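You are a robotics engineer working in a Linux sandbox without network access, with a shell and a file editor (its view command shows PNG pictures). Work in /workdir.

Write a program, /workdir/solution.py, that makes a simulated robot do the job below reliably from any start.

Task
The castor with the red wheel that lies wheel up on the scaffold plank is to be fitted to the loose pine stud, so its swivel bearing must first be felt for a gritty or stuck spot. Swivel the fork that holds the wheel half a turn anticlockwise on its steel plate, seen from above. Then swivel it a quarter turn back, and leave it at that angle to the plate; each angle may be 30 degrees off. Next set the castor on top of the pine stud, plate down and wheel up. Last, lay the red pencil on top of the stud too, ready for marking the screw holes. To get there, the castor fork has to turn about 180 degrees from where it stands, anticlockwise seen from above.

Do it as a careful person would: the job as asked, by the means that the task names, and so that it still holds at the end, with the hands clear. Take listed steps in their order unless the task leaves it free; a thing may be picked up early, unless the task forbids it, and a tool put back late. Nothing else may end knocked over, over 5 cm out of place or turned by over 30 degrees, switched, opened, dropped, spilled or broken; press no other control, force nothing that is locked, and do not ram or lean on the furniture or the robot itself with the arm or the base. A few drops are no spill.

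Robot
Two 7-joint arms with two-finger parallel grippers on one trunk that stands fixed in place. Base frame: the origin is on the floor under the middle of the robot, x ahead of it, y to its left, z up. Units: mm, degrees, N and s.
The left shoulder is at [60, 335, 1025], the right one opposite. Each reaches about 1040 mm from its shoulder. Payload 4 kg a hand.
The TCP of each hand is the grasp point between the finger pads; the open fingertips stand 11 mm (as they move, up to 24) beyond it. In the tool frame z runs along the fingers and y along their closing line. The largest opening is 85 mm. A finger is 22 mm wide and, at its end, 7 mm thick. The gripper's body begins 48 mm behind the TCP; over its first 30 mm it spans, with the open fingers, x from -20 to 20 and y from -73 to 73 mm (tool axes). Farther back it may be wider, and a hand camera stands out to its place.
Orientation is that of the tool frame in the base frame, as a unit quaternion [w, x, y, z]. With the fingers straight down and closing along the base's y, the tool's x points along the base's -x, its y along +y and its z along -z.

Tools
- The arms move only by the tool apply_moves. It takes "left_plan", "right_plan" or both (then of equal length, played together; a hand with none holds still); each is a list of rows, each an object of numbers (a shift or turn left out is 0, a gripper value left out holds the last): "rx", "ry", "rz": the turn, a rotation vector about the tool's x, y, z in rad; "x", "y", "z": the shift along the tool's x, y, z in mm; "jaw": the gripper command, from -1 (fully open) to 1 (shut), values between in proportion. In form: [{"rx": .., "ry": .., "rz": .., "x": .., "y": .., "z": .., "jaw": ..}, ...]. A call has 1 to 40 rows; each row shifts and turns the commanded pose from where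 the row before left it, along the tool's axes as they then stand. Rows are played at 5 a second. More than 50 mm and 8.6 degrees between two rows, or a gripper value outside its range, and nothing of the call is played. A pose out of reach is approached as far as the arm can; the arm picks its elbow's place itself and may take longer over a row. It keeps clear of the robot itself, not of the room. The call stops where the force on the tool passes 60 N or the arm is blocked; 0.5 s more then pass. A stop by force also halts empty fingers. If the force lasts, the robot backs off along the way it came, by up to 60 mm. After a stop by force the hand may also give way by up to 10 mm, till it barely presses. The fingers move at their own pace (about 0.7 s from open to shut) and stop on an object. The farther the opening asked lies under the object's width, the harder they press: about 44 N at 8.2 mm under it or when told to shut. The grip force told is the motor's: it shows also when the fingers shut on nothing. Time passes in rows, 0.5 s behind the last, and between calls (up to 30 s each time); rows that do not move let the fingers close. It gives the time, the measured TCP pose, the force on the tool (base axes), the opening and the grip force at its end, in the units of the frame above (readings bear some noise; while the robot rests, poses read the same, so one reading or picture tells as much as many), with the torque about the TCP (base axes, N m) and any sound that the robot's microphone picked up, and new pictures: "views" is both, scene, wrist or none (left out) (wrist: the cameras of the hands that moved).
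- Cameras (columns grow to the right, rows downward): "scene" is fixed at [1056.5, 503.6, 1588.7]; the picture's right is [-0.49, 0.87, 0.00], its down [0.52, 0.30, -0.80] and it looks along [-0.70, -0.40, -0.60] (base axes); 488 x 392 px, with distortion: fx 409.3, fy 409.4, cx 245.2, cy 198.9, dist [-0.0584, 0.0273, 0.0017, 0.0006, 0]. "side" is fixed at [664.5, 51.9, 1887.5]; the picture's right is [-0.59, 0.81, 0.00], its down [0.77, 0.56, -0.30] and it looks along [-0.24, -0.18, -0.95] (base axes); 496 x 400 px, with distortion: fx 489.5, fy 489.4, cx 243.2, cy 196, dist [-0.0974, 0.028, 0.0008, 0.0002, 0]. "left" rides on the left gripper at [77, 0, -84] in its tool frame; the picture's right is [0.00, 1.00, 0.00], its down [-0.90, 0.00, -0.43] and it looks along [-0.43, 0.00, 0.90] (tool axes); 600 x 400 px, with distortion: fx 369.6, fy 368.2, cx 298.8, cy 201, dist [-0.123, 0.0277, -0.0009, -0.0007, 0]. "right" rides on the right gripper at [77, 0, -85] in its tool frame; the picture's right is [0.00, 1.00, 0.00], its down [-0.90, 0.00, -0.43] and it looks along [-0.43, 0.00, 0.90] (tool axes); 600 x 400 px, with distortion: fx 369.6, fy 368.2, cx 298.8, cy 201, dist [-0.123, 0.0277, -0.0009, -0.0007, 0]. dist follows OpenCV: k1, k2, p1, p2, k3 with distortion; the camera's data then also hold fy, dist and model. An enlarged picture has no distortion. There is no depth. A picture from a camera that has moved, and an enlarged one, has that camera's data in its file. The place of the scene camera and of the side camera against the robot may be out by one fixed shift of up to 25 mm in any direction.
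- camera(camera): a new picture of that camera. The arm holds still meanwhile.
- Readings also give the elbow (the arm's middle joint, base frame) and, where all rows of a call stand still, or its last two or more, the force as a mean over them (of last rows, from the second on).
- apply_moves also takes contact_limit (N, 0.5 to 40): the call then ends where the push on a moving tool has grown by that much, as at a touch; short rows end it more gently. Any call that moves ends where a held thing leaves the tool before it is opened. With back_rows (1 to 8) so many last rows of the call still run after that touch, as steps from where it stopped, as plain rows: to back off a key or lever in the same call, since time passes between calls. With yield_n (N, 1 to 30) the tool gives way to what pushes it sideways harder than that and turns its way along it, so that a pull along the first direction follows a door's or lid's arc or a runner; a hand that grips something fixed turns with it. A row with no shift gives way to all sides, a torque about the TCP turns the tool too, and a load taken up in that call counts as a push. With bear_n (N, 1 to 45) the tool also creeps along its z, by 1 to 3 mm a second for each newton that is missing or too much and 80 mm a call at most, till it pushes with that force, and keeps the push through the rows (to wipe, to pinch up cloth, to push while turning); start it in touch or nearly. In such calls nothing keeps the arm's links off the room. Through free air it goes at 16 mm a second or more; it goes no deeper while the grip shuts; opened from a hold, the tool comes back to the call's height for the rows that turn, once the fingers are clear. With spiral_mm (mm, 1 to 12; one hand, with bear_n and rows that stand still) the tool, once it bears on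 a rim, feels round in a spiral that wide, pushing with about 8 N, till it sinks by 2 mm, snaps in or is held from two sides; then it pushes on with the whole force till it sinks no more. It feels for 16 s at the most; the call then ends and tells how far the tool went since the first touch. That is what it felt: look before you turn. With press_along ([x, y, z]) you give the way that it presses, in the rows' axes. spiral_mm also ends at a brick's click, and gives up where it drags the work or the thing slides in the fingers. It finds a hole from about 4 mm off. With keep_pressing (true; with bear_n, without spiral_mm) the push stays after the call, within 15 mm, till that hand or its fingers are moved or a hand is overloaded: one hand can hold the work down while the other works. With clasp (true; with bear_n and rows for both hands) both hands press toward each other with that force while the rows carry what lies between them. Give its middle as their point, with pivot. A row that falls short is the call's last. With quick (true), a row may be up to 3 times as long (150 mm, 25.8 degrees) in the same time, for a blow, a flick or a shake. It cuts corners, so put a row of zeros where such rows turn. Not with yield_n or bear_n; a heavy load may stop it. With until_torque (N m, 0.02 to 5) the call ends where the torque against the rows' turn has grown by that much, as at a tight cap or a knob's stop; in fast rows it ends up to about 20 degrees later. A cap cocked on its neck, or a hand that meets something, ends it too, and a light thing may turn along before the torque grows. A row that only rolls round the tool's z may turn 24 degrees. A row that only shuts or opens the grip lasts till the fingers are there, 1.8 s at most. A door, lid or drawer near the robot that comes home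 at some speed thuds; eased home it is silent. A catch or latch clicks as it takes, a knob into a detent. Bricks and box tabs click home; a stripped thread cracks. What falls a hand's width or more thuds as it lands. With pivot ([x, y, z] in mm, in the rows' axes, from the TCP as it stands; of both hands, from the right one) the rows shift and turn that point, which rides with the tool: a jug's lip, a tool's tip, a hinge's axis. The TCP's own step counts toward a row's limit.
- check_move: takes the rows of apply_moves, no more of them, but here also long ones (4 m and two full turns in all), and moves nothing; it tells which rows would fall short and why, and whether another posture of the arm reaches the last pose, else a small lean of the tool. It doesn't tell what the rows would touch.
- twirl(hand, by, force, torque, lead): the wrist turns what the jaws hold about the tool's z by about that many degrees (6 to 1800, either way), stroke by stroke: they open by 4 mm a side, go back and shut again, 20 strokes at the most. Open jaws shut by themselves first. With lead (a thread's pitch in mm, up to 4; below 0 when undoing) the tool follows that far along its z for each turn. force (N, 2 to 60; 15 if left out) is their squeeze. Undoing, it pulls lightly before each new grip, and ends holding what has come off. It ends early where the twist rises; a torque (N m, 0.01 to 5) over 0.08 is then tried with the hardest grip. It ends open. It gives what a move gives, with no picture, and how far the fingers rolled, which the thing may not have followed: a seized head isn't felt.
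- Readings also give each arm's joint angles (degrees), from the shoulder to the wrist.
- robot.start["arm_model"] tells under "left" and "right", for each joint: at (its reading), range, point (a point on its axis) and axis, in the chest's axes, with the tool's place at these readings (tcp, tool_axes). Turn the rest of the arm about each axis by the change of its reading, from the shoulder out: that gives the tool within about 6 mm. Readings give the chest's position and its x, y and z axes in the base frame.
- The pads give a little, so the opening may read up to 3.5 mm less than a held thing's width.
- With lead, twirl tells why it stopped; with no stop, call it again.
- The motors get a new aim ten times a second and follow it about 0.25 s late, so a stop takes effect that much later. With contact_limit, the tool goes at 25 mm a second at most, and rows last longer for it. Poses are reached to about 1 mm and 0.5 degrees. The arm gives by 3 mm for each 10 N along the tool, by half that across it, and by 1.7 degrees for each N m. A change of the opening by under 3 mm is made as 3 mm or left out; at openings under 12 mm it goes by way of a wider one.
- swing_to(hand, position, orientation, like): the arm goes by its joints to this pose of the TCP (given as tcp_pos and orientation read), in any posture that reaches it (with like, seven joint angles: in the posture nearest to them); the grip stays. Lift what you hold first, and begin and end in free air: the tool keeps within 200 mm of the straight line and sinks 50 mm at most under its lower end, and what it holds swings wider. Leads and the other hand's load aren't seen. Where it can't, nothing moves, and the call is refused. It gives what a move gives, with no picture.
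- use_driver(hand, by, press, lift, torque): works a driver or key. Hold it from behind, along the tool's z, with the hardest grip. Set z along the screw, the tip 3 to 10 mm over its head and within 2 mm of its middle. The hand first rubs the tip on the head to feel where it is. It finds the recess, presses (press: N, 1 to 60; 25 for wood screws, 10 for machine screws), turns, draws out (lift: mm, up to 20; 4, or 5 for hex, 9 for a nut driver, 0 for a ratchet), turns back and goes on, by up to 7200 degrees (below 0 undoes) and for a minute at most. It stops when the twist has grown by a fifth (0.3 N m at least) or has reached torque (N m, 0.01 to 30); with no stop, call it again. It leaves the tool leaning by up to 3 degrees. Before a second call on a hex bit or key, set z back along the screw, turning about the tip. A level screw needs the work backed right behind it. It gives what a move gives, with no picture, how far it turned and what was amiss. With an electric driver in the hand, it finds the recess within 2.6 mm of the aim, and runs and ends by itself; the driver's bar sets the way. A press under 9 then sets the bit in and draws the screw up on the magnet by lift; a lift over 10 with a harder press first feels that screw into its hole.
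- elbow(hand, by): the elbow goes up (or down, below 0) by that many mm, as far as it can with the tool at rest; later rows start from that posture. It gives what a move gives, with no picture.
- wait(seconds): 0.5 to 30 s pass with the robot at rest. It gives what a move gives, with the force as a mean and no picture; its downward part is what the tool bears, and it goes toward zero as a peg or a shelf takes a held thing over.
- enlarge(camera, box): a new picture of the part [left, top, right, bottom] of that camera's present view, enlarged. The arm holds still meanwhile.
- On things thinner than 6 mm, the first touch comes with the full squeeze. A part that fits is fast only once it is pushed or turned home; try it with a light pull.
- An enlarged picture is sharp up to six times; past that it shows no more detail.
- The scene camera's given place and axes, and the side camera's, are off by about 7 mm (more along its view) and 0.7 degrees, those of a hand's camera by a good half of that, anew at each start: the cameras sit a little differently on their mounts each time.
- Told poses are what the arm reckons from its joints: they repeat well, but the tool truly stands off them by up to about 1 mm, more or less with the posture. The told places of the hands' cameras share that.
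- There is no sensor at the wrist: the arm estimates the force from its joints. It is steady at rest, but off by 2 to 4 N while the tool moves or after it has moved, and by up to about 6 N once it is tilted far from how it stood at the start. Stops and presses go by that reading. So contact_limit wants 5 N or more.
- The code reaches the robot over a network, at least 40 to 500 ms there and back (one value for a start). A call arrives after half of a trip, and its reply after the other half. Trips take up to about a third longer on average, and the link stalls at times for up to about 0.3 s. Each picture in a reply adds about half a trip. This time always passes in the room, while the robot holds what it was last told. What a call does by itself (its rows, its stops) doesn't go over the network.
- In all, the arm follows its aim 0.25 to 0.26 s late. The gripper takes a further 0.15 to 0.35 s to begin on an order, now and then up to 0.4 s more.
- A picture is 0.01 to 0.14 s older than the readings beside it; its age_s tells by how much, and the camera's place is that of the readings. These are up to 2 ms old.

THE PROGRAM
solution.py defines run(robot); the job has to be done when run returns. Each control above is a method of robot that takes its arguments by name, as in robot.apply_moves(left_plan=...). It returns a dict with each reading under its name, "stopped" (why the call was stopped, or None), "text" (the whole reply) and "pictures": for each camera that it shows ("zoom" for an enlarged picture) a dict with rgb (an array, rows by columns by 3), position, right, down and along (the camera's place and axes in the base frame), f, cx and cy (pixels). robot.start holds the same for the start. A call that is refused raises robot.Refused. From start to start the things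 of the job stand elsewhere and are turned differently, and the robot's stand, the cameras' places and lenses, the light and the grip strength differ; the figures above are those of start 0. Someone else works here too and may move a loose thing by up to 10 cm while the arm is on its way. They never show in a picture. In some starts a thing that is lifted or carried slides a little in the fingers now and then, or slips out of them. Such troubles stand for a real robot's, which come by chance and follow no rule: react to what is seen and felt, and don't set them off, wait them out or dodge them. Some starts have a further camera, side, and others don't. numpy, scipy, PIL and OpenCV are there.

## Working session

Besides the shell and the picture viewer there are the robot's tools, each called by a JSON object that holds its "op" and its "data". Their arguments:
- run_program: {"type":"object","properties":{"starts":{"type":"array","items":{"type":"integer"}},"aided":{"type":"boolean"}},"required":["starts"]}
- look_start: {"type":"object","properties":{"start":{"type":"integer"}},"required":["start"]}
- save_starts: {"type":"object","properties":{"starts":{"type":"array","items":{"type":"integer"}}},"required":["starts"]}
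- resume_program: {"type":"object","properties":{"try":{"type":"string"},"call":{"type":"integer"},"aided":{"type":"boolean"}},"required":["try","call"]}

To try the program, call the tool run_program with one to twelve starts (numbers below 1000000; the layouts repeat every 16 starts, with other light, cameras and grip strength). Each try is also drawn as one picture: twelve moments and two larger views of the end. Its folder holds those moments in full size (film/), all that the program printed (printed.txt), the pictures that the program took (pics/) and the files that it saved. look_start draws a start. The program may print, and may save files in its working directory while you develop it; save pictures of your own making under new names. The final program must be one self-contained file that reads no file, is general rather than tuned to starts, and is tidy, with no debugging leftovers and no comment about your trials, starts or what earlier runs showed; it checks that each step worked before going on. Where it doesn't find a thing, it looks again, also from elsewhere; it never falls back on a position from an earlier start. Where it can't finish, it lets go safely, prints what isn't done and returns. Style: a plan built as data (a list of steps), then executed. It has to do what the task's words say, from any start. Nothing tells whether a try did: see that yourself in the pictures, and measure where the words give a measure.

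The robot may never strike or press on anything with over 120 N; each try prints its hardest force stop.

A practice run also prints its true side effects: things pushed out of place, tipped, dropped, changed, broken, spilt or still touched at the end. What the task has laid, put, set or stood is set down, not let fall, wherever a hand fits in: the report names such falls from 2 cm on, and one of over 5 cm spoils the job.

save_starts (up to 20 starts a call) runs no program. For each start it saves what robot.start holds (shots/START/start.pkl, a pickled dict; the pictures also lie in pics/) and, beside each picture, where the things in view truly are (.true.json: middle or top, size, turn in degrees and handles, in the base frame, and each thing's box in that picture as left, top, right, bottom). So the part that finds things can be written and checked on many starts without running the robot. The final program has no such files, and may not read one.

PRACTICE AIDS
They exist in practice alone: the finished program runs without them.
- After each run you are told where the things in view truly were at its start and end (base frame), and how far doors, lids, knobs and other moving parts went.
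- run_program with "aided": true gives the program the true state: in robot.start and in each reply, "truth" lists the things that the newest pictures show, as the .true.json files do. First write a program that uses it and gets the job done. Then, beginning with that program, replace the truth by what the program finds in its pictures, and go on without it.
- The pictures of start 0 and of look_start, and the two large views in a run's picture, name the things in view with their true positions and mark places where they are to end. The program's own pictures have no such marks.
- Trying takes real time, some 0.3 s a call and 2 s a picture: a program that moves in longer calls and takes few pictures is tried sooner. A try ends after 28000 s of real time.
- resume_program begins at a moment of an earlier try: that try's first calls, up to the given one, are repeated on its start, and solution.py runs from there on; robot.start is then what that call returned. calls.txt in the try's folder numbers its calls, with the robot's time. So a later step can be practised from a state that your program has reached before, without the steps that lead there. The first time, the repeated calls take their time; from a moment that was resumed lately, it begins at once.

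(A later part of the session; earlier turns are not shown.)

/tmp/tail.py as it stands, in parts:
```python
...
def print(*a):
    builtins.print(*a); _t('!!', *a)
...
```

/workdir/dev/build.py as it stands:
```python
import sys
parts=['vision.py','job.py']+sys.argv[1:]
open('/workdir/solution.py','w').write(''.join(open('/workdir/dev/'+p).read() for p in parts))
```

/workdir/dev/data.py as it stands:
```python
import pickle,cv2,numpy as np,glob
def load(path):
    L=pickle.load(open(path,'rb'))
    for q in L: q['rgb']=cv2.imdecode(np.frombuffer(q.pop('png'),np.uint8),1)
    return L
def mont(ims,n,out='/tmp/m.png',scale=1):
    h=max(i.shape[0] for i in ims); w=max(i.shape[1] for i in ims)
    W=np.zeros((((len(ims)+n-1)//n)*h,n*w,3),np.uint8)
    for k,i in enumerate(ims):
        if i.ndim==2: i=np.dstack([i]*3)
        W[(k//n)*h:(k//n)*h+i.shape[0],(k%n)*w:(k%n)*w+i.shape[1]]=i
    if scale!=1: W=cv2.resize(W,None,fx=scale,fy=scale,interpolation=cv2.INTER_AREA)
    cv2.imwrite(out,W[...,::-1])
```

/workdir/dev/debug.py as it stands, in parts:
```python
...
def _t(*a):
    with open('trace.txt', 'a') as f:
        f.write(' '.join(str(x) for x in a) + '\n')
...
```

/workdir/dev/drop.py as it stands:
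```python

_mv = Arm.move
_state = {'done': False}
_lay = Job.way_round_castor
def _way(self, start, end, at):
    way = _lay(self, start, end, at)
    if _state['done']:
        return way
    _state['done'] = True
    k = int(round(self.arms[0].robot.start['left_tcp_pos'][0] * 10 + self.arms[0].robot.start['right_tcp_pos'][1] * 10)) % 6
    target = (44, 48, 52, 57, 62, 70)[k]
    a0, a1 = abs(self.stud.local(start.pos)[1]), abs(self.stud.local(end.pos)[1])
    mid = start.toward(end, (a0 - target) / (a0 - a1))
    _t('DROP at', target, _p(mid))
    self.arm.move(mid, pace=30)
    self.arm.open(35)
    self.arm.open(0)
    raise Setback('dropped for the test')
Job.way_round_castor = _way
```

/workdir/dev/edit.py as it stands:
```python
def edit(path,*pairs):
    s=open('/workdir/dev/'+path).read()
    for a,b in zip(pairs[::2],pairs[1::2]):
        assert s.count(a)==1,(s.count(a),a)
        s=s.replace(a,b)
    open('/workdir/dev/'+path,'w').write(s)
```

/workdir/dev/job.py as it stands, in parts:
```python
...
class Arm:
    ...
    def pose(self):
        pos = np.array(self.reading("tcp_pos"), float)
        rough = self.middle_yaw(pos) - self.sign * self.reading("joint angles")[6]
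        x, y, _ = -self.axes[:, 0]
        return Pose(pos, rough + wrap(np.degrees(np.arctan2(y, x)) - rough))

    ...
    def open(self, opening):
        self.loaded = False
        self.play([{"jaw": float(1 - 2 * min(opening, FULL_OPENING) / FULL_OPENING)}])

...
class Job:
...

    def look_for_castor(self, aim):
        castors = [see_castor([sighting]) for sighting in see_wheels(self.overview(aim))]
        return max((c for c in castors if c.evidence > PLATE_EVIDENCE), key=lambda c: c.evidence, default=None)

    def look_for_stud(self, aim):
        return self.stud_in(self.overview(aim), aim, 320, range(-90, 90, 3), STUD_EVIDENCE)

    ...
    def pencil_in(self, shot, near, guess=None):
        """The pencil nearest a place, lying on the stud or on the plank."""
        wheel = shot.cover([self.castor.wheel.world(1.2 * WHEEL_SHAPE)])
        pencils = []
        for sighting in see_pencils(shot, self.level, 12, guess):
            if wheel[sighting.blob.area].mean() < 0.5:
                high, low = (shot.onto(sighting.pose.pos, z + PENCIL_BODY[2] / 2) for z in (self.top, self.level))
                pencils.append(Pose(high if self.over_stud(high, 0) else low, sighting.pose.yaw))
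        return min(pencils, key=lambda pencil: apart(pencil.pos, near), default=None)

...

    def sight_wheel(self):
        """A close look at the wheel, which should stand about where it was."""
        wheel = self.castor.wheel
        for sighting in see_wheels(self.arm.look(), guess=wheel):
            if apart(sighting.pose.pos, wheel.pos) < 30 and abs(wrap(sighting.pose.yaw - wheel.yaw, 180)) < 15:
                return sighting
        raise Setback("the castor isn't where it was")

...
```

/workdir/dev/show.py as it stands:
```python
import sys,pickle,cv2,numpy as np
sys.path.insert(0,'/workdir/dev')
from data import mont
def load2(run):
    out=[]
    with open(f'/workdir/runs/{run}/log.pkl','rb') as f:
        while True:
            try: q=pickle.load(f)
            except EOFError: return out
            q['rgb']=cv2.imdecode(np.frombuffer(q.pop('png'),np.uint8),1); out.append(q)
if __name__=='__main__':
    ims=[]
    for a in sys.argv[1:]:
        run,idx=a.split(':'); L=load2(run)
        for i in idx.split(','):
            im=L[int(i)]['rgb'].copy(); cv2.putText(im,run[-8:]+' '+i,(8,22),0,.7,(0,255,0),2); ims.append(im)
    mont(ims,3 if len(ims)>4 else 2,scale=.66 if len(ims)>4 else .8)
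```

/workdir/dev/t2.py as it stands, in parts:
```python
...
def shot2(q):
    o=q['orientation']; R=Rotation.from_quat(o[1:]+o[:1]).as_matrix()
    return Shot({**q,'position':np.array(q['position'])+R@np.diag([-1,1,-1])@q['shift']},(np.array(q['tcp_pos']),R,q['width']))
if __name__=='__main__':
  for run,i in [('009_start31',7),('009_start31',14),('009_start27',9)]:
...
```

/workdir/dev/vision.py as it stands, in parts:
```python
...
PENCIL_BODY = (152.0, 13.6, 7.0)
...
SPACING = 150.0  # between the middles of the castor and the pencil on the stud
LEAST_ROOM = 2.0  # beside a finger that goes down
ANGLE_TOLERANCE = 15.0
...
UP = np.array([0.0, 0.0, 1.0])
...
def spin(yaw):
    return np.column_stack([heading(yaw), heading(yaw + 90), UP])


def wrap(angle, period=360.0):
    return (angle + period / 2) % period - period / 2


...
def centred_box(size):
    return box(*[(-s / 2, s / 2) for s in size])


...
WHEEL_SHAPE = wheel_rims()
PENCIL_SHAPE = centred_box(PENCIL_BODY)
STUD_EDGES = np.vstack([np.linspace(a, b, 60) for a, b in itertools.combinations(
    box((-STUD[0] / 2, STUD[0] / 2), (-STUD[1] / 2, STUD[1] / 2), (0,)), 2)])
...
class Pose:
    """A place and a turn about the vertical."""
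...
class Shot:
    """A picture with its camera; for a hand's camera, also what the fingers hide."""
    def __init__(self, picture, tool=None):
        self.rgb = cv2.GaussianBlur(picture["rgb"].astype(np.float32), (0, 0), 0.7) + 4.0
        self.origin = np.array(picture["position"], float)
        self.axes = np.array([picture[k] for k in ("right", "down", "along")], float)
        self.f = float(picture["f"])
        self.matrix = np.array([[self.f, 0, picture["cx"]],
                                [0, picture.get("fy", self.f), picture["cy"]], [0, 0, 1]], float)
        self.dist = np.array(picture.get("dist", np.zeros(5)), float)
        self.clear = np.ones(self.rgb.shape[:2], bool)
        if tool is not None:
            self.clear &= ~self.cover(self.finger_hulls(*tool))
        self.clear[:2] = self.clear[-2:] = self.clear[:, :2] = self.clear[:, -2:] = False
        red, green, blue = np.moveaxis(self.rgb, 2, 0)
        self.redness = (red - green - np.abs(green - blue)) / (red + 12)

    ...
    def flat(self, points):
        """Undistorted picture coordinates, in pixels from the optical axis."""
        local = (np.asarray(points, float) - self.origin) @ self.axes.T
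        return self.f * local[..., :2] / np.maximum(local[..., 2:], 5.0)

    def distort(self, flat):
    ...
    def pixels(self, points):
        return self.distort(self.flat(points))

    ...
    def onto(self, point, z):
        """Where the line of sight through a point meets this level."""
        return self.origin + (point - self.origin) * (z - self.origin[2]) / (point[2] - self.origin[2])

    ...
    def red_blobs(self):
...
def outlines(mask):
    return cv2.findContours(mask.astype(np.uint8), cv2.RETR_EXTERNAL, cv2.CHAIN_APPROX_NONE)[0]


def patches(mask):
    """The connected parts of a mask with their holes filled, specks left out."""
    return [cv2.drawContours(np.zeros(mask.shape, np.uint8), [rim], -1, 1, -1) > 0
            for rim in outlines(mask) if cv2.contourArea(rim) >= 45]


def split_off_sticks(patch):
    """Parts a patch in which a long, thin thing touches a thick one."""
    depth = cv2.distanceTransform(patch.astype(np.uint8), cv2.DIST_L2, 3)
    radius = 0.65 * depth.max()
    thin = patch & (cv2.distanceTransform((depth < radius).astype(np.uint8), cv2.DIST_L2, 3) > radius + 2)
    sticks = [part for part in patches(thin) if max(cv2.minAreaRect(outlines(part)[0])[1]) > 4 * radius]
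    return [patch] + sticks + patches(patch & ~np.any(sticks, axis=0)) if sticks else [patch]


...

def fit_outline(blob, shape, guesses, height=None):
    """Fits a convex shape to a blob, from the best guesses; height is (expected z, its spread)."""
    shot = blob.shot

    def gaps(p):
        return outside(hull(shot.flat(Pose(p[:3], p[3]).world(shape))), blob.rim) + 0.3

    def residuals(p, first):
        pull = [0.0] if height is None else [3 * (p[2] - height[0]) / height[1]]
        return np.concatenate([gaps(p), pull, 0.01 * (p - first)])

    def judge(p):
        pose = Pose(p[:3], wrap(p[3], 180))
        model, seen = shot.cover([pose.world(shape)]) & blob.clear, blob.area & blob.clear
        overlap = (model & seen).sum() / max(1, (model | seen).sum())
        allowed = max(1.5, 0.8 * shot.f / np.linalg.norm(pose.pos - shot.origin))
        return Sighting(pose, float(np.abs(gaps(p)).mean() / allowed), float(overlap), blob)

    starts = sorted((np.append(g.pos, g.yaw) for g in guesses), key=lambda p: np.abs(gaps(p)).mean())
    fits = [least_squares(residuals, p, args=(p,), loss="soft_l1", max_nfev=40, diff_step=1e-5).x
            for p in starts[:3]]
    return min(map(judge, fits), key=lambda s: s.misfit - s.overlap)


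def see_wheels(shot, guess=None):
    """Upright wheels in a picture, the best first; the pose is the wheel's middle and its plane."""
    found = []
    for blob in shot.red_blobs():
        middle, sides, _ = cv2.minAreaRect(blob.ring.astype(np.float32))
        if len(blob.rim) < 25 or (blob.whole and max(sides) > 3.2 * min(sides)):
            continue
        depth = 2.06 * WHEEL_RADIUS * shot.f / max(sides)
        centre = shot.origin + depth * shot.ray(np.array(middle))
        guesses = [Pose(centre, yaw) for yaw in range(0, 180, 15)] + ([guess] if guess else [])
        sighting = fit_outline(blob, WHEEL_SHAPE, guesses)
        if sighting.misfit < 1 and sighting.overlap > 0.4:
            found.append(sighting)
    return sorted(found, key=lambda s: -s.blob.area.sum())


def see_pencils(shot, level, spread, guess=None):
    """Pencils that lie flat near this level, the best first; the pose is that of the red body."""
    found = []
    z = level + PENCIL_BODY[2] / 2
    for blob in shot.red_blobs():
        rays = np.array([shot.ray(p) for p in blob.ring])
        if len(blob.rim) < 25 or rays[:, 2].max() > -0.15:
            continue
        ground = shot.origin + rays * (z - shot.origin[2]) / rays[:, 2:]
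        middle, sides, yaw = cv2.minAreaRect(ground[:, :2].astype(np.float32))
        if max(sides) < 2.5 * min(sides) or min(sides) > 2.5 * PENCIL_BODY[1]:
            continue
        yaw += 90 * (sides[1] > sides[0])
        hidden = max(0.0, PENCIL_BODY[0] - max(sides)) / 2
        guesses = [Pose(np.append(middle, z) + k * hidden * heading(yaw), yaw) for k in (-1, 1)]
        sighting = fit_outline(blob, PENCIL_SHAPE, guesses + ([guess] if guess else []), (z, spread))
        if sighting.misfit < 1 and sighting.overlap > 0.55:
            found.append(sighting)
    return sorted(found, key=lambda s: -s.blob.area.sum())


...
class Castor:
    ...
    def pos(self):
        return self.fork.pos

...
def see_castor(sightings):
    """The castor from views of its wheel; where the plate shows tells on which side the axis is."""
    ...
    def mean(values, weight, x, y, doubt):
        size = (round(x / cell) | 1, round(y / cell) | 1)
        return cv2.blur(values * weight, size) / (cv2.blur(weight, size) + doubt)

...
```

```bash
cd /workdir/dev; cp vision.py /tmp/vision_old.py; python3 - <<'E'
from edit import edit
edit('vision.py',
'''    """Parts a patch in which a long, thin thing touches a thick one."""''',
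'''    """A patch and, where something thin stands out from something thick, these parts of it."""''',
'''    sticks = [part for part in patches(thin) if max(cv2.minAreaRect(outlines(part)[0])[1]) > 4 * radius]
''', '''    sticks = [part for part in patches(thin) if max(cv2.minAreaRect(outlines(part)[0])[1]) > 0.8 * radius]
''',
'''PENCIL_SHAPE = centred_box(PENCIL_BODY)
''', '''FLAT_PENCIL = centred_box(PENCIL_BODY)
PENCIL_ON_EDGE = FLAT_PENCIL[:, [0, 2, 1]] + (PENCIL_BODY[1] - PENCIL_BODY[2]) / 2 * UP
''',
'''    """Pencils that lie flat near this level, the best first; the pose is that of the red body."""''',
'''    """Pencils that lie near this level, the largest first; the pose is that of the red body, lying flat."""''',
'''        sighting = fit_outline(blob, PENCIL_SHAPE, guesses + ([guess] if guess else []), (z, spread))
        if sighting.misfit < 1 and sighting.overlap > 0.55:
            found.append(sighting)
''', '''        fits = [fit_outline(blob, shape, guesses + ([guess] if guess else []), (z, spread))
                for shape in (FLAT_PENCIL, PENCIL_ON_EDGE)]
        sighting = min(fits, key=lambda s: s.misfit - s.overlap)
        if sighting.misfit < 1 and sighting.overlap > 0.55:
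            found.append(sighting)
''',
'''    """Upright wheels in a picture, the best first;''', '''    """Upright wheels in a picture, the largest first;''',
'LEAST_ROOM = 2.0', 'LEAST_ROOM = 6.0')
E
cat t2.py | head -30
cat > ev3.py <<'E'
import sys,glob,os,importlib.util,numpy as np,time
from multiprocessing import Pool
from show import load2
from scipy.spatial.transform import Rotation
def mod(p,n):
    s=importlib.util.spec_from_file_location(n,p); m=importlib.util.module_from_spec(s); sys.modules[n]=m; s.loader.exec_module(m); return m
O=mod('/tmp/vision_old.py','vo'); N=mod('/workdir/dev/vision.py','vn')
def shot(m,q):
    ax=Rotation.from_quat(np.roll(q['orientation'],-1)).as_matrix()
    yaw=np.degrees(np.arctan2(-ax[1,0],-ax[0,0]))
    return m.Shot({**q,'position':np.array(q['position'])+m.spin(yaw)@q['shift']},(np.array(q['tcp_pos']),ax,q['width']))
def one(run):
    out=[]
    for i,q in enumerate(load2(run)[:34]):
        r=[]
        for m in (O,N):
            s=shot(m,q); t=time.time()
            if 'look_for_castor' in q['tag'] or 'sight_wheel' in q['tag']:
                ws=m.see_wheels(s)
                if 'sight' in q['tag']: p=ws[0].pose if ws else None
                else:
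                    cs=[c for c in (m.see_castor([w]) for w in ws) if c.evidence>8]
                    p=max(cs,key=lambda c:c.evidence).fork if cs else None
                kind='C'
            elif 'pencil' in q['tag'] or 'look_for_stud' in q['tag']:
                ps=m.see_pencils(s,860.,12); kind='P'
                p=m.Pose(s.onto(ps[0].pose.pos,863.5),ps[0].pose.yaw) if ps else None
            else: kind=None; p=None
            r.append((None if p is None else (np.round(p.pos,1).tolist(),round(float(p.yaw),1)),time.time()-t))
        if kind: out.append((run,i,kind,r))
    return out
if __name__=='__main__':
    runs=[os.path.basename(os.path.dirname(p)) for pat in sys.argv[1:] for p in sorted(glob.glob(f'/workdir/runs/{pat}/log.pkl'))]
    with Pool(os.cpu_count()) as P: res=sum(P.map(one,runs),[])
    for run,i,k,((a,ta),(b,tb)) in res:
        if (a is None)!=(b is None) or (a and (np.linalg.norm(np.subtract(a[0],b[0]))>2.5 or abs(N.wrap(a[1]-b[1],180))>2)): print(run,i,k,a,b)
    print(len(res),'time',np.mean([r[3][0][1] for r in res]),np.mean([r[3][1][1] for r in res]))
E
nproc; OMP_NUM_THREADS=1 python3 ev3.py '011_*' '012_*'
```

```text
from show import *
import sys; sys.path.insert(0,'/workdir')
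import importlib.util
from vision import *
import vision
def shot2(q):
    o=q['orientation']; R=Rotation.from_quat(o[1:]+o[:1]).as_matrix()
    return Shot({**q,'position':np.array(q['position'])+R@np.diag([-1,1,-1])@q['shift']},(np.array(q['tcp_pos']),R,q['width']))
if __name__=='__main__':
  for run,i in [('009_start31',7),('009_start31',14),('009_start27',9)]:
    q=load2(run)[i]; s=shot2(q); T=q['truth']
    g=Pose(np.array(T['castor wheel']['centre']),T['swivel castor']['yaw']+T['castor fork']['now'])
    for b in s.red_blobs():
        for h in (None,(g.pos[2],3)):
            f=fit_outline(b,WHEEL_SHAPE,[g],h); print(run,i,len(b.rim),(f.pose.pos-g.pos).round(1),round(wrap(f.pose.yaw-g.yaw,180),1),round(f.misfit,2),round(f.overlap,2))
    print([((w.pose.pos-g.pos).round(1),round(wrap(w.pose.yaw-g.yaw,180))) for w in see_wheels(s,guess=g)])
2
011_start100 2 P ([587.8, -221.6, 863.5], -26.3) ([656.5, -257.0, 863.5], -26.8)
011_start100 18 P ([579.7, -217.8, 863.5], -27.0) ([532.0, -193.7, 863.5], -27.0)
011_start100 19 C ([469.1, -82.2, 898.1], -87.5) ([473.5, -82.6, 893.5], -85.0)
011_start101 24 P ([565.8, -229.6, 863.5], 5.3) ([512.2, -234.2, 863.5], 5.3)
011_start101 25 C ([465.1, -80.2, 897.0], 262.7) ([466.8, -80.5, 894.8], 264.9)
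011_start102 2 P ([515.5, -240.4, 863.5], 50.8) ([513.4, -238.6, 863.5], 50.7)
011_start102 14 P ([516.8, -240.0, 863.5], 50.5) ([514.7, -238.3, 863.5], 50.5)
011_start102 18 P ([515.4, -241.2, 863.5], 50.2) ([480.1, -282.4, 863.5], 50.2)
011_start103 20 P ([610.3, -233.4, 863.5], -7.6) ([556.9, -225.7, 863.5], -7.6)
011_start104 1 P ([517.5, -180.2, 863.5], 9.5) ([515.6, -177.2, 863.5], 9.5)
011_start104 18 P ([512.9, -176.9, 863.5], 9.5) ([462.0, -185.2, 863.5], 9.5)
011_start105 1 P ([505.4, -221.4, 863.5], 0.0) ([503.8, -218.5, 863.5], 0.2)
011_start105 18 P ([506.4, -221.5, 863.5], 0.2) ([453.2, -221.8, 863.5], 0.2)
011_start106 18 P ([643.1, -162.5, 863.5], -4.5) ([592.9, -158.6, 863.5], -4.5)
011_start106 19 C ([474.0, -34.9, 886.1], -86.7) ([480.5, -35.4, 878.9], -83.1)
011_start107 17 P ([630.4, -238.5, 863.5], 3.1) ([622.1, -237.4, 863.5], 3.1)
011_start107 23 P ([605.0, -238.8, 863.5], 3.3) ([550.9, -242.2, 863.5], 3.3)
011_start107 24 C ([469.4, -81.9, 898.3], -89.0) ([472.1, -82.2, 895.2], -87.1)
011_start108 1 P ([508.7, -221.8, 863.5], -0.0) ([507.0, -219.0, 863.5], 0.1)
011_start108 18 P ([505.9, -221.5, 863.5], -0.1) ([451.5, -220.9, 863.5], -0.2)
011_start109 23 P ([609.7, -238.3, 863.5], -6.2) ([556.2, -233.1, 863.5], -6.2)
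011_start110 27 P ([620.3, -232.3, 863.5], -11.6) ([566.2, -221.2, 863.5], -11.6)
011_start110 28 C ([463.6, -80.6, 897.7], -86.7) ([469.3, -81.1, 891.5], -83.5)
011_start111 1 P ([465.8, -202.4, 863.5], 32.7) ([463.4, -200.2, 863.5], 32.7)
011_start111 18 P ([455.7, -204.3, 863.5], 32.1) ([410.1, -233.8, 863.5], 32.1)
012_start120 1 P ([517.8, -181.2, 863.5], 9.9) ([516.0, -178.3, 863.5], 9.9)
012_start120 19 P ([543.4, -177.9, 863.5], 9.1) ([541.4, -175.6, 863.5], 9.9)
012_start120 23 P ([541.4, -174.2, 863.5], 9.3) ([488.2, -182.9, 863.5], 9.3)
012_start121 1 P ([511.5, -217.6, 863.5], -0.5) ([509.9, -214.5, 863.5], -0.3)
012_start121 2 P ([511.6, -218.4, 863.5], -0.5) ([524.9, -216.7, 863.5], -0.3)
012_start121 18 P ([507.6, -218.7, 863.5], -0.2) ([453.7, -218.0, 863.5], -0.2)
012_start121 29 P ([469.2, -149.1, 863.5], -2.0) ([415.6, -146.9, 863.5], -2.0)
012_start122 18 P ([641.7, -162.3, 863.5], -4.8) ([590.8, -158.2, 863.5], -4.8)
012_start122 19 C ([478.2, -37.5, 890.4], -83.5) ([481.5, -37.8, 887.0], -81.1)
012_start122 28 P ([635.9, -132.0, 863.5], -0.6) ([584.8, -131.6, 863.5], -0.6)
012_start122 29 C ([477.7, -37.7, 890.5], -83.3) ([481.5, -38.0, 886.2], -81.0)
012_start123 18 P ([567.7, -199.1, 863.5], 2.7) ([513.5, -201.9, 863.5], 2.7)
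012_start123 19 C None ([477.7, -78.5, 892.1], -86.9)
012_start123 21 C None ([477.8, -78.6, 892.3], -85.9)
012_start123 24 C None ([478.0, -78.6, 892.1], -86.9)
012_start123 25 C None ([475.5, -78.8, 895.1], -87.0)
012_start123 28 C None ([482.9, -78.1, 882.6], -87.1)
012_start123 30 C None ([477.8, -78.6, 892.3], -86.7)
012_start123 33 C None ([477.7, -78.6, 892.5], -86.7)
012_start124 1 P ([497.4, -215.1, 863.5], 0.2) ([495.6, -212.3, 863.5], 0.3)
012_start124 14 P ([512.3, -221.2, 863.5], -0.4) ([521.6, -219.2, 863.5], 0.1)
012_start124 18 P ([508.0, -219.4, 863.5], 0.2) ([453.4, -219.6, 863.5], 0.2)
012_start124 20 P ([469.5, -142.0, 863.5], 1.3) ([487.2, -140.3, 863.5], 1.3)
012_start124 28 P ([468.4, -185.0, 863.5], 0.7) ([413.4, -186.0, 863.5], 0.7)
012_start125 18 P ([526.1, -198.9, 863.5], -6.3) ([471.2, -193.5, 863.5], -6.3)
012_start126 18 P ([593.4, -223.6, 863.5], -12.1) ([540.6, -212.2, 863.5], -12.1)
012_start126 19 C None ([467.5, -79.8, 904.6], -88.5)
012_start126 21 C None ([471.4, -79.8, 900.5], -88.0)
012_start126 24 C None ([467.5, -79.8, 904.3], -87.7)
012_start126 25 C None ([463.3, -79.8, 908.0], -88.9)
012_start126 28 C None ([465.7, -80.7, 902.6], -88.8)
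012_start126 30 C None ([471.3, -79.8, 900.8], -87.5)
012_start126 32 C None ([475.7, -80.1, 896.3], -84.7)
012_start127 1 P ([449.3, -191.4, 863.5], 33.0) ([446.9, -189.4, 863.5], 33.0)
012_start127 2 P ([444.0, -199.6, 863.5], 32.9) ([449.9, -193.3, 863.5], 32.9)
012_start127 18 P ([454.3, -203.1, 863.5], 32.7) ([408.7, -232.6, 863.5], 32.7)
012_start127 20 P None ([436.3, -150.7, 863.5], 0.1)
012_start127 21 P None ([436.2, -150.5, 863.5], -0.2)
012_start127 22 P None ([436.1, -149.1, 863.5], -0.4)
012_start127 24 P None ([452.0, -151.6, 863.5], -0.2)
012_start127 25 P ([717.7, -145.6, 863.5], -20.8) ([438.7, -150.7, 863.5], -0.0)
012_start127 29 P None ([435.9, -150.4, 863.5], -0.1)
012_start127 30 P None ([435.4, -150.8, 863.5], 0.0)
012_start127 31 P None ([436.0, -149.1, 863.5], -0.2)
012_start127 33 P None ([452.1, -151.4, 863.5], -0.3)
395 time 0.08570794033098825 0.24249531890772566
```

```bash
cd /workdir/dev; python3 - <<'E'
from edit import edit
edit('vision.py', '> 0.8 * radius]', '> 1.5 * radius]',
'''def see_pencils(shot, level, spread, guess=None):''', '''def see_pencils(shot, level, guess=None):''',
'''    z = level + PENCIL_BODY[2] / 2
    for blob''', '''    z = guess.pos[2] if guess else level + PENCIL_BODY[2] / 2
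    for blob''',
'''        fits = [fit_outline(blob, shape, guesses + ([guess] if guess else []), (z, spread))
                for shape in (FLAT_PENCIL, PENCIL_ON_EDGE)]
        sighting = min(fits, key=lambda s: s.misfit - s.overlap)
''', '''        guesses += [guess] if guess else []
        sighting = min((fit_outline(blob, shape, guesses, z) for shape in (FLAT_PENCIL, PENCIL_ON_EDGE)),
                       key=lambda s: s.misfit - s.overlap + abs(s.pose.pos[2] - z) / 40)
''',
'''def fit_outline(blob, shape, guesses, height=None):
    """Fits a convex shape to a blob, from the best guesses; height is (expected z, its spread)."""''',
'''def fit_outline(blob, shape, guesses, likely_z=None):
    """Fits a convex shape to a blob, from the best of the guesses."""''',
'''        pull = [0.0] if height is None else [3 * (p[2] - height[0]) / height[1]]
''', '''        pull = [0.0 if likely_z is None else (p[2] - likely_z) / 4]
''')
edit('job.py', 'see_pencils(shot, self.level, 12, guess)', 'see_pencils(shot, self.level, guess)')
s=open('ev3.py').read()
s=s.replace("    out=[]\n    for i,q","    out=[]; last={}\n    for i,q")
s=s.replace("ps=m.see_pencils(s,860.,12); kind='P'","""g=last.get(m) if 'watch' in q['tag'] else None
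                ps=m.see_pencils(s,860.,*((12,g) if m is O else (g,))); kind='P'""")
s=s.replace("            else: kind=None","""                if p and ('watch' not in q['tag'] or q['tcp_pos'][2]>1000): last[m]=p
            else: kind=None""")
s=s.replace(">2.5 or",">3.5 or")
open('ev3.py','w').write(s)
E
OMP_NUM_THREADS=1 python3 ev3.py '011_*' '012_*'
```

```text
011_start100 19 C ([469.1, -82.2, 898.1], -87.5) ([473.5, -82.6, 893.5], -85.0)
011_start101 25 C ([465.1, -80.2, 897.0], 262.7) ([466.8, -80.5, 894.8], 264.9)
011_start104 1 P ([517.5, -180.2, 863.5], 9.5) ([515.6, -177.2, 863.5], 9.5)
011_start104 14 P ([509.2, -181.9, 863.5], 9.3) ([520.7, -178.0, 863.5], 9.5)
011_start106 1 P ([630.6, -159.1, 863.5], -4.2) ([635.3, -157.1, 863.5], -4.0)
011_start106 19 C ([474.0, -34.9, 886.1], -86.7) ([480.5, -35.4, 878.9], -83.1)
011_start107 24 C ([469.4, -81.9, 898.3], -89.0) ([472.1, -82.2, 895.2], -87.1)
011_start109 1 P ([527.7, -201.5, 863.5], -6.9) ([530.9, -199.6, 863.5], -6.9)
011_start110 1 P ([585.9, -230.5, 863.5], -11.8) ([590.2, -229.0, 863.5], -11.7)
011_start110 28 C ([463.6, -80.6, 897.7], -86.7) ([469.3, -81.1, 891.5], -83.5)
012_start122 1 P ([640.8, -165.1, 863.5], -4.3) ([645.0, -163.0, 863.5], -4.1)
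012_start122 19 C ([478.2, -37.5, 890.4], -83.5) ([481.5, -37.8, 887.0], -81.1)
012_start122 29 C ([477.7, -37.7, 890.5], -83.3) ([481.5, -38.0, 886.2], -81.0)
012_start123 19 C None ([477.7, -78.5, 892.1], -86.9)
012_start123 21 C None ([477.8, -78.6, 892.3], -85.9)
012_start123 24 C None ([478.0, -78.6, 892.1], -86.9)
012_start123 25 C None ([475.5, -78.8, 895.1], -87.0)
012_start123 28 C None ([482.9, -78.1, 882.6], -87.1)
012_start123 30 C None ([477.8, -78.6, 892.3], -86.7)
012_start123 33 C None ([477.7, -78.6, 892.5], -86.7)
012_start125 1 P ([527.5, -202.1, 863.5], -6.9) ([530.6, -200.1, 863.5], -6.8)
012_start126 1 P ([590.6, -222.5, 863.5], -11.8) ([594.4, -221.0, 863.5], -11.8)
012_start126 19 C None ([467.5, -79.8, 904.6], -88.5)
012_start126 21 C None ([471.4, -79.8, 900.5], -88.0)
012_start126 24 C None ([467.5, -79.8, 904.3], -87.7)
012_start126 25 C None ([463.3, -79.8, 908.0], -88.9)
012_start126 28 C None ([465.7, -80.7, 902.6], -88.8)
012_start126 30 C None ([471.3, -79.8, 900.8], -87.5)
012_start126 32 C None ([475.7, -80.1, 896.3], -84.7)
012_start127 20 P None ([436.3, -150.7, 863.5], 0.1)
012_start127 21 P None ([436.2, -150.5, 863.5], -0.2)
012_start127 22 P None ([436.1, -149.1, 863.5], -0.4)
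012_start127 24 P None ([452.0, -151.6, 863.5], -0.2)
012_start127 25 P ([717.7, -145.6, 863.5], -20.8) ([438.7, -150.7, 863.5], -0.0)
012_start127 29 P None ([435.9, -150.4, 863.5], -0.1)
012_start127 30 P None ([435.4, -150.8, 863.5], 0.0)
012_start127 31 P None ([436.0, -149.1, 863.5], -0.2)
012_start127 33 P None ([452.1, -151.4, 863.5], -0.3)
395 time 0.08743704300892503 0.24549934230273282
```

```bash
cd /workdir/dev; cat > v3.py <<'E'
from ev3 import *
import cv2
from data import mont
ims=[]
for a in sys.argv[1:]:
    run,i=a.split(':'); q=load2(run)[int(i)]; s=shot(N,q)
    im=cv2.resize(q['rgb'],None,fx=3,fy=3,interpolation=cv2.INTER_CUBIC)
    ws=N.see_wheels(s)
    print(a,[(int(b.area.sum())) for b in s.red_blobs()])
    for k,w in enumerate(ws):
        c=N.see_castor([w]); print('   ',int(w.blob.area.sum()),round(w.misfit,2),round(w.overlap,2),c.pos.round(1),round(c.fork.yaw,1),round(c.evidence,1))
        col=[(0,255,0),(0,0,255),(255,255,0)][k%3]
        for p in s.distort(w.blob.rim): cv2.circle(im,tuple(int(x*3+1) for x in p),1,col,-1)
    u,v=s.pixels(ws[0].pose.pos).astype(int)*3
    ims.append(cv2.copyMakeBorder(im,200,200,200,200,0)[v:v+400,u:u+400])
mont(ims,3,scale=.9)
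E
python3 v3.py 011_start100:19 011_start106:19 012_start122:19 012_start123:19 012_start126:19 011_start110:28
```

```text
011_start100:19 [3913, 670, 137, 421, 2685]
    2685 0.7 0.65 [473.5 -82.6 893.5] -85.0 38.6
    421 0.89 0.69 [ 736.7 -187.3  560. ] 150.8 -18.6
    137 0.33 0.82 [1129.2  -32.3   64. ] 189.8 -29.3
011_start106:19 [3698, 744, 127, 384, 2443]
    2443 0.85 0.65 [480.5 -35.4 878.9] -83.1 33.9
    384 0.88 0.69 [ 740.6 -131.5  546.1] 152.7 -12.5
    127 0.32 0.77 [1114.3   29.4   70.1] 188.3 -27.2
012_start122:19 [3518, 489, 121, 407, 2501]
    2501 0.43 0.65 [481.5 -37.8 887. ] -81.1 35.9
    407 0.98 0.67 [ 754.9 -138.9  549.5] 152.6 -14.9
    121 0.39 0.77 [1189.3   22.4  -15.8] 191.0 -32.5
012_start123:19 [3295, 162, 147, 436, 2550]
    2550 0.62 0.64 [477.7 -78.5 892.1] -86.9 34.5
    436 0.85 0.69 [ 738.2 -187.2  566.4] 149.0 -13.9
    147 0.33 0.82 [1095.8  -39.3  130.4] 187.9 -27.5
012_start126:19 [3742, 436, 135, 394, 2777]
    2777 0.53 0.64 [467.5 -79.8 904.6] -88.5 38.4
    135 0.37 0.79 [1087.9  -35.1  122.1] 188.0 -27.8
011_start110:28 [3750, 710, 134, 416, 2490]
    2490 0.89 0.65 [469.3 -81.1 891.5] -83.5 32.5
    416 0.81 0.69 [ 727.3 -175.9  568.7] 151.1 -14.8
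    134 0.35 0.78 [1116.4  -14.5   73.2] 191.4 -28.8
```

View /tmp/m.png

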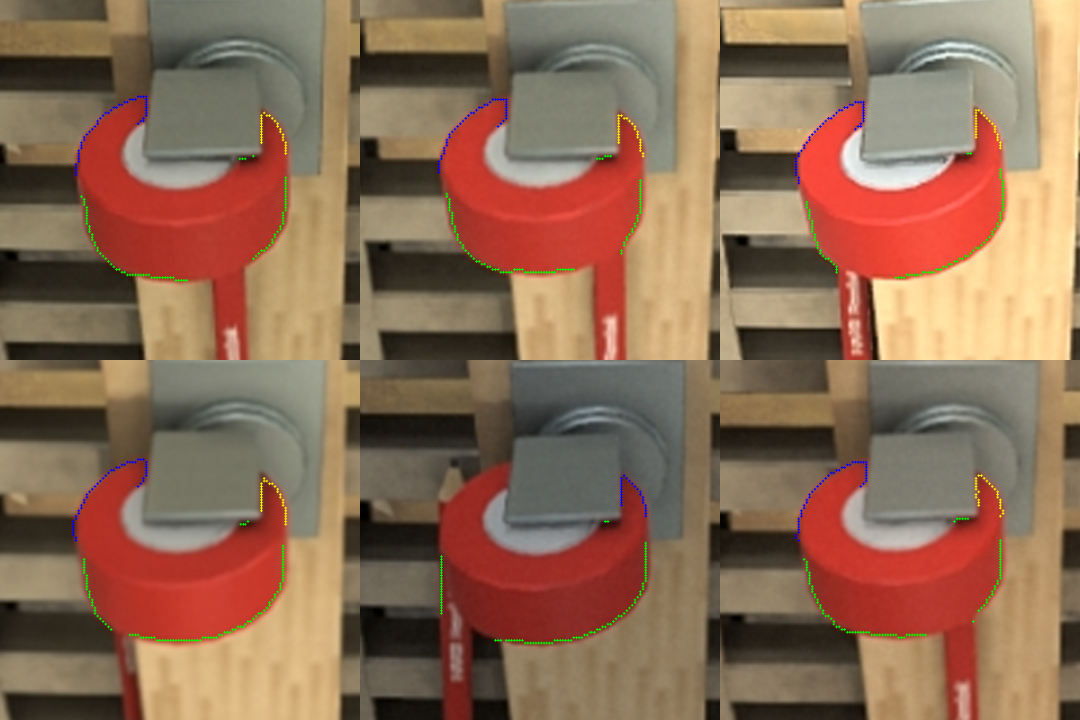

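```bash
cd /workdir/dev; python3 - <<'E'
from edit import edit
edit('vision.py', '''    return [patch] + sticks + patches(patch & ~np.any(sticks, axis=0)) if sticks else [patch]
''', '''    rests = [patch & ~(one | other) for one, other in itertools.combinations_with_replacement(sticks, 2)]
    return [patch] + sticks + [part for rest in rests for part in patches(rest)]
''',
'''    """A patch and, where something thin stands out from something thick, these parts of it."""''',
'''    """A patch, the thin parts that stand out from it, and what is left without one or two of them."""''')
E
OMP_NUM_THREADS=1 python3 ev3.py '011_*' '012_*' | grep -v " P "
```

```text
012_start123 19 C None ([472.9, -78.0, 897.0], -88.5)
012_start123 21 C None ([473.1, -78.1, 897.0], -88.0)
012_start123 24 C None ([473.4, -78.3, 896.5], -88.0)
012_start123 25 C None ([474.3, -78.5, 896.4], -88.5)
012_start123 28 C None ([480.1, -77.6, 885.7], -89.1)
012_start123 30 C None ([473.1, -78.1, 897.1], -88.6)
012_start123 33 C None ([473.0, -78.3, 897.0], -87.6)
012_start126 19 C None ([472.5, -79.9, 899.6], -86.9)
012_start126 21 C None ([471.2, -79.7, 900.9], -88.7)
012_start126 24 C None ([467.5, -79.6, 904.6], -88.7)
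012_start126 25 C None ([465.2, -79.8, 906.6], -89.5)
012_start126 28 C None ([472.6, -81.1, 895.7], -85.5)
012_start126 30 C None ([470.9, -79.5, 901.4], -88.9)
012_start126 32 C None ([473.1, -79.5, 898.6], -86.2)
395 time 0.07726244202143029 0.3007402480403079
```

```bash
cd /workdir/dev; python3 - <<'E'
s=open('drop.py').read()
s=s.replace("    _t('DROP at'","    mid = Pose(mid.pos, mid.yaw + (0, 0, 25, -25, 40)[int(round(self.arms[0].robot.start['left_tcp_pos'][1] * 10)) % 5] * (_state.get('skew', 1)))\n    _t('DROP at'")
open('drop.py','w').write(s)
E
python3 build.py debug.py drop.py
```

```text
(no output)
```

{"op": "run_program", "data": {"starts": [123,126,127,128,129,130,131,132], "aided": true}}

```text
start 123: the program ran to its end; ended at 224 s after 127 calls; force stops 0; side effects: none; picture: runs/013_start123/film.png
truly, at the start (base frame, mm): castor fork middle [514.0, 80.0, 886.0], turned to -0.0 degrees (shut 0.0, open 360.0); swivel castor middle [520.0, 80.0, 864.0], turned 180.0 degrees; pine stud middle [530.0, -80.0, 879.0], turned -178.0 degrees; carpenter pencil middle [580.0, -199.0, 864.0], turned 3.0 degrees; castor wheel middle [502.0, 80.0, 912.0], turned to -0.0 degrees (shut 0.0, open 360.0); impact driver middle [517.0, -626.0, 891.0], turned -80.0 degrees; battery pack middle [626.0, -596.0, 896.0], turned -80.0 degrees
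truly, at the end (base frame, mm): castor fork middle [472.0, -83.0, 925.0], turned to 91.1 degrees (shut 0.0, open 360.0); swivel castor middle [472.0, -77.0, 903.0], turned -180.0 degrees; pine stud middle [530.0, -80.0, 879.0], turned -178.0 degrees; carpenter pencil middle [636.0, -78.0, 901.0], turned 2.0 degrees; castor wheel middle [472.0, -95.0, 951.0], turned to 0.2 degrees (shut 0.0, open 360.0); casing piece middle [550.0, 680.0, 868.0], turned -177.0 degrees
truly, parts that move: castor fork turns from 0 (shut) to 360 (open) degrees: -0 at the start, -0.4 to 177.5 on the way, 91.1 at the end; castor wheel turns from 0 (shut) to 360 (open) degrees: -0 at the start, -0 to 0.2 on the way, 0.2 at the end
Trying to lay the pencil on the stud: dropped for the test
Trying to lay the pencil on the stud: the pencil lay too close to the stud
Trying to lay the pencil on the stud: the pencil isn't where it was
Done.

start 126: the program ran to its end; ended at 202 s after 109 calls; force stops 0; side effects: none; picture: runs/013_start126/film.png
truly, at the start (base frame, mm): castor fork middle [514.0, 80.0, 886.0], turned to -0.0 degrees (shut 0.0, open 360.0); swivel castor middle [520.0, 80.0, 864.0], turned -180.0 degrees; pine stud middle [530.0, -80.0, 879.0], turned -178.0 degrees; carpenter pencil middle [583.0, -222.0, 864.0], turned 168.0 degrees; castor wheel middle [502.0, 80.0, 912.0], turned to -0.0 degrees (shut 0.0, open 360.0)
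truly, at the end (base frame, mm): castor fork middle [471.0, -87.0, 925.0], turned to 90.8 degrees (shut 0.0, open 360.0); swivel castor middle [471.0, -80.0, 903.0], turned -178.0 degrees; pine stud middle [530.0, -80.0, 879.0], turned -178.0 degrees; carpenter pencil middle [613.0, -76.0, 901.0], turned -178.0 degrees; castor wheel middle [472.0, -98.0, 951.0], turned to 0.0 degrees (shut 0.0, open 360.0); casing piece middle [550.0, 680.0, 868.0], turned -177.0 degrees
truly, parts that move: castor fork turns from 0 (shut) to 360 (open) degrees: -0 at the start, -0.1 to 178.9 on the way, 90.8 at the end; castor wheel turns from 0 (shut) to 360 (open) degrees: -0 at the start, -0 to 0.2 on the way, 0 at the end; impact driver direction switch slides from 0 (shut) to 7 (open) mm: -0 at the start, -0 to -0 on the way, -0 at the end; impact driver trigger slides from 0 (shut) to 8 (open) mm: -0 at the start, -0 to -0 on the way, -0 at the end
Trying to lay the pencil on the stud: dropped for the test
Trying to lay the pencil on the stud: the pencil lay too close to the stud
Done.

start 127: the program ran to its end; ended at 155 s after 91 calls; force stops 0; side effects: none; picture: runs/013_start127/film.png
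truly, at the start (base frame, mm): castor fork middle [514.0, 80.0, 886.0], turned to -0.0 degrees (shut 0.0, open 360.0); swivel castor middle [520.0, 80.0, 864.0], turned 180.0 degrees; pine stud middle [530.0, -80.0, 879.0], turned -178.0 degrees; carpenter pencil middle [448.0, -207.0, 864.0], turned -148.0 degrees; castor wheel middle [502.0, 80.0, 912.0], turned to -0.0 degrees (shut 0.0, open 360.0); battery pack middle [626.0, -596.0, 896.0], turned -80.0 degrees; impact driver middle [517.0, -626.0, 891.0], turned -80.0 degrees
truly, at the end (base frame, mm): castor fork middle [579.0, -81.0, 925.0], turned to 90.0 degrees (shut 0.0, open 360.0); swivel castor middle [578.0, -75.0, 903.0], turned -176.0 degrees; pine stud middle [530.0, -80.0, 879.0], turned -178.0 degrees; carpenter pencil middle [417.0, -83.0, 905.0], turned -178.0 degrees; castor wheel middle [579.0, -92.0, 951.0], turned to -0.1 degrees (shut 0.0, open 360.0)
truly, parts that move: castor fork turns from 0 (shut) to 360 (open) degrees: -0 at the start, -0 to 176.5 on the way, 90 at the end; castor wheel turns from 0 (shut) to 360 (open) degrees: -0 at the start, -0.1 to 0.1 on the way, -0.1 at the end; impact driver chuck turns from 0 (shut) to 360 (open) degrees: 0.8 at the start, 0.8 to 0.8 on the way, 0.8 at the end
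Trying to lay the pencil on the stud: dropped for the test
Done.

start 128: the program ran to its end; ended at 240 s after 125 calls; force stops 0; side effects: none; picture: runs/013_start128/film.png
truly, at the start (base frame, mm): castor fork middle [514.0, -20.0, 886.0], turned to -0.0 degrees (shut 0.0, open 360.0); swivel castor middle [520.0, -20.0, 864.0], turned 180.0 degrees; pine stud middle [530.0, -180.0, 879.0], turned -178.0 degrees; carpenter pencil middle [497.0, -320.0, 864.0], turned 180.0 degrees; castor wheel middle [502.0, -20.0, 912.0], turned to -0.0 degrees (shut 0.0, open 360.0)
truly, at the end (base frame, mm): castor fork middle [584.0, -180.0, 925.0], turned to 91.1 degrees (shut 0.0, open 360.0); swivel castor middle [584.0, -174.0, 903.0], turned 179.0 degrees; pine stud middle [530.0, -180.0, 879.0], turned -178.0 degrees; carpenter pencil middle [423.0, -184.0, 901.0], turned -178.0 degrees; castor wheel middle [584.0, -192.0, 951.0], turned to 0.5 degrees (shut 0.0, open 360.0); casing piece middle [550.0, 580.0, 868.0], turned -177.0 degrees
truly, parts that move: castor fork turns from 0 (shut) to 360 (open) degrees: -0 at the start, -0.2 to 178.9 on the way, 91.1 at the end; castor wheel turns from 0 (shut) to 360 (open) degrees: -0 at the start, -0 to 0.5 on the way, 0.5 at the end; impact driver direction switch slides from 0 (shut) to 7 (open) mm: -0 at the start, -0 to -0 on the way, -0 at the end
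Trying to lay the pencil on the stud: dropped for the test
Trying to lay the pencil on the stud: what the hand held has slipped out
Trying to lay the pencil on the stud: the pencil lay too close to the stud
Done.

start 129: the program ran to its end; ended at 97 s after 62 calls; force stops 0; side effects: none; picture: runs/013_start129/film.png
truly, at the start (base frame, mm): castor fork middle [514.0, 130.0, 886.0], turned to -0.0 degrees (shut 0.0, open 360.0); swivel castor middle [520.0, 130.0, 864.0], turned 180.0 degrees; pine stud middle [530.0, -30.0, 879.0], turned -178.0 degrees; carpenter pencil middle [645.0, -181.0, 864.0], turned 28.0 degrees; castor wheel middle [502.0, 130.0, 912.0], turned to -0.0 degrees (shut 0.0, open 360.0)
truly, at the end (base frame, mm): castor fork middle [514.0, 130.0, 886.0], turned to -0.0 degrees (shut 0.0, open 360.0); swivel castor middle [520.0, 130.0, 864.0], turned 180.0 degrees; pine stud middle [530.0, -30.0, 879.0], turned -178.0 degrees; carpenter pencil middle [645.0, -181.0, 864.0], turned 28.0 degrees; castor wheel middle [502.0, 130.0, 912.0], turned to -0.0 degrees (shut 0.0, open 360.0); impact driver middle [517.0, -576.0, 891.0], turned -80.0 degrees; impact driver direction switch middle [495.0, -580.0, 887.0], slid to -0.0 (shut 0.0, open 7.0); impact driver trigger middle [517.0, -596.0, 891.0], slid to -0.0 (shut 0.0, open 8.0); impact driver chuck middle [478.0, -658.0, 889.0], turned to 0.8 degrees (shut 0.0, open 360.0); battery pack middle [626.0, -546.0, 896.0], turned -80.0 degrees
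truly, parts that move: castor fork turns from 0 (shut) to 360 (open) degrees: -0 at the start, -0 to -0 on the way, -0 at the end; castor wheel turns from 0 (shut) to 360 (open) degrees: -0 at the start, -0 to -0 on the way, -0 at the end; impact driver direction switch slides from 0 (shut) to 7 (open) mm: -0 at the start, -0 to -0 on the way, -0 at the end; impact driver trigger slides from 0 (shut) to 8 (open) mm: -0 at the start, -0 to -0 on the way, -0 at the end; impact driver chuck turns from 0 (shut) to 360 (open) degrees: 0.8 at the start, 0.8 to 0.8 on the way, 0.8 at the end
Trying to feel the height of the stud: the stud wasn't felt where it was seen
Trying to feel the height of the stud: the stud wasn't felt where it was seen
Trying to feel the height of the stud: the stud wasn't felt where it was seen
Trying to feel the height of the stud: the stud wasn't felt where it was seen
Trying to feel the height of the stud: the stud wasn't felt where it was seen
Not done: feel the height of the stud; swivel the fork half a turn anticlockwise; swivel the fork a quarter turn back; set the castor on the stud; lay the pencil on the stud

start 130: the program ran to its end; ended at 210 s after 109 calls; force stops 0; side effects: none; picture: runs/013_start130/film.png
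truly, at the start (base frame, mm): castor fork middle [514.0, 130.0, 886.0], turned to -0.0 degrees (shut 0.0, open 360.0); swivel castor middle [520.0, 130.0, 864.0], turned 180.0 degrees; pine stud middle [530.0, -30.0, 879.0], turned -178.0 degrees; carpenter pencil middle [604.0, -168.0, 864.0], turned -177.0 degrees; castor wheel middle [502.0, 130.0, 912.0], turned to -0.0 degrees (shut 0.0, open 360.0)
truly, at the end (base frame, mm): castor fork middle [465.0, -39.0, 925.0], turned to 90.8 degrees (shut 0.0, open 360.0); swivel castor middle [464.0, -32.0, 903.0], turned -178.0 degrees; pine stud middle [530.0, -30.0, 879.0], turned -178.0 degrees; carpenter pencil middle [603.0, -25.0, 901.0], turned -178.0 degrees; castor wheel middle [465.0, -50.0, 951.0], turned to 0.1 degrees (shut 0.0, open 360.0); casing piece middle [550.0, 730.0, 868.0], turned -177.0 degrees
truly, parts that move: castor fork turns from 0 (shut) to 360 (open) degrees: -0 at the start, -0.9 to 180 on the way, 90.8 at the end; castor wheel turns from 0 (shut) to 360 (open) degrees: -0 at the start, -0.1 to 0.1 on the way, 0.1 at the end
Trying to lay the pencil on the stud: dropped for the test
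Trying to lay the pencil on the stud: the pencil lay too close to the stud
Done.

start 131: the program ran to its end; ended at 173 s after 92 calls; force stops 0; side effects: none; picture: runs/013_start131/film.png
truly, at the start (base frame, mm): castor fork middle [514.0, 80.0, 886.0], turned to -0.0 degrees (shut 0.0, open 360.0); swivel castor middle [520.0, 80.0, 864.0], turned 180.0 degrees; pine stud middle [530.0, -80.0, 879.0], turned -178.0 degrees; carpenter pencil middle [626.0, -219.0, 864.0], turned 170.0 degrees; castor wheel middle [502.0, 80.0, 912.0], turned to -0.0 degrees (shut 0.0, open 360.0)
truly, at the end (base frame, mm): castor fork middle [476.0, -87.0, 925.0], turned to 92.8 degrees (shut 0.0, open 360.0); swivel castor middle [475.0, -81.0, 903.0], turned -180.0 degrees; pine stud middle [530.0, -80.0, 879.0], turned -178.0 degrees; carpenter pencil middle [617.0, -78.0, 901.0], turned -178.0 degrees; castor wheel middle [476.0, -99.0, 951.0], turned to -0.0 degrees (shut 0.0, open 360.0); casing piece middle [550.0, 680.0, 868.0], turned -177.0 degrees
truly, parts that move: castor fork turns from 0 (shut) to 360 (open) degrees: -0 at the start, -0.3 to 179.5 on the way, 92.8 at the end; castor wheel turns from 0 (shut) to 360 (open) degrees: -0 at the start, -0 to 0.1 on the way, -0 at the end
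Trying to lay the pencil on the stud: dropped for the test
Done.

start 132: the program ran to its end; ended at 216 s after 110 calls; force stops 0; side effects: none; picture: runs/013_start132/film.png
truly, at the start (base frame, mm): castor fork middle [514.0, 80.0, 886.0], turned to -0.0 degrees (shut 0.0, open 360.0); swivel castor middle [520.0, 80.0, 864.0], turned 180.0 degrees; pine stud middle [530.0, -80.0, 879.0], turned -178.0 degrees; carpenter pencil middle [570.0, -213.0, 864.0], turned 153.0 degrees; castor wheel middle [502.0, 80.0, 912.0], turned to -0.0 degrees (shut 0.0, open 360.0)
truly, at the end (base frame, mm): castor fork middle [469.0, -86.0, 925.0], turned to 91.1 degrees (shut 0.0, open 360.0); swivel castor middle [468.0, -80.0, 903.0], turned -178.0 degrees; pine stud middle [530.0, -80.0, 879.0], turned -178.0 degrees; carpenter pencil middle [609.0, -80.0, 901.0], turned -178.0 degrees; castor wheel middle [469.0, -98.0, 951.0], turned to 0.1 degrees (shut 0.0, open 360.0); casing piece middle [550.0, 680.0, 868.0], turned -177.0 degrees
truly, parts that move: castor fork turns from 0 (shut) to 360 (open) degrees: -0 at the start, -0.3 to 181.5 on the way, 91.1 at the end; castor wheel turns from 0 (shut) to 360 (open) degrees: -0 at the start, -0 to 0.1 on the way, 0.1 at the end
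Trying to lay the pencil on the stud: dropped for the test
Trying to lay the pencil on the stud: the pencil lay too close to the stud
Done.
```

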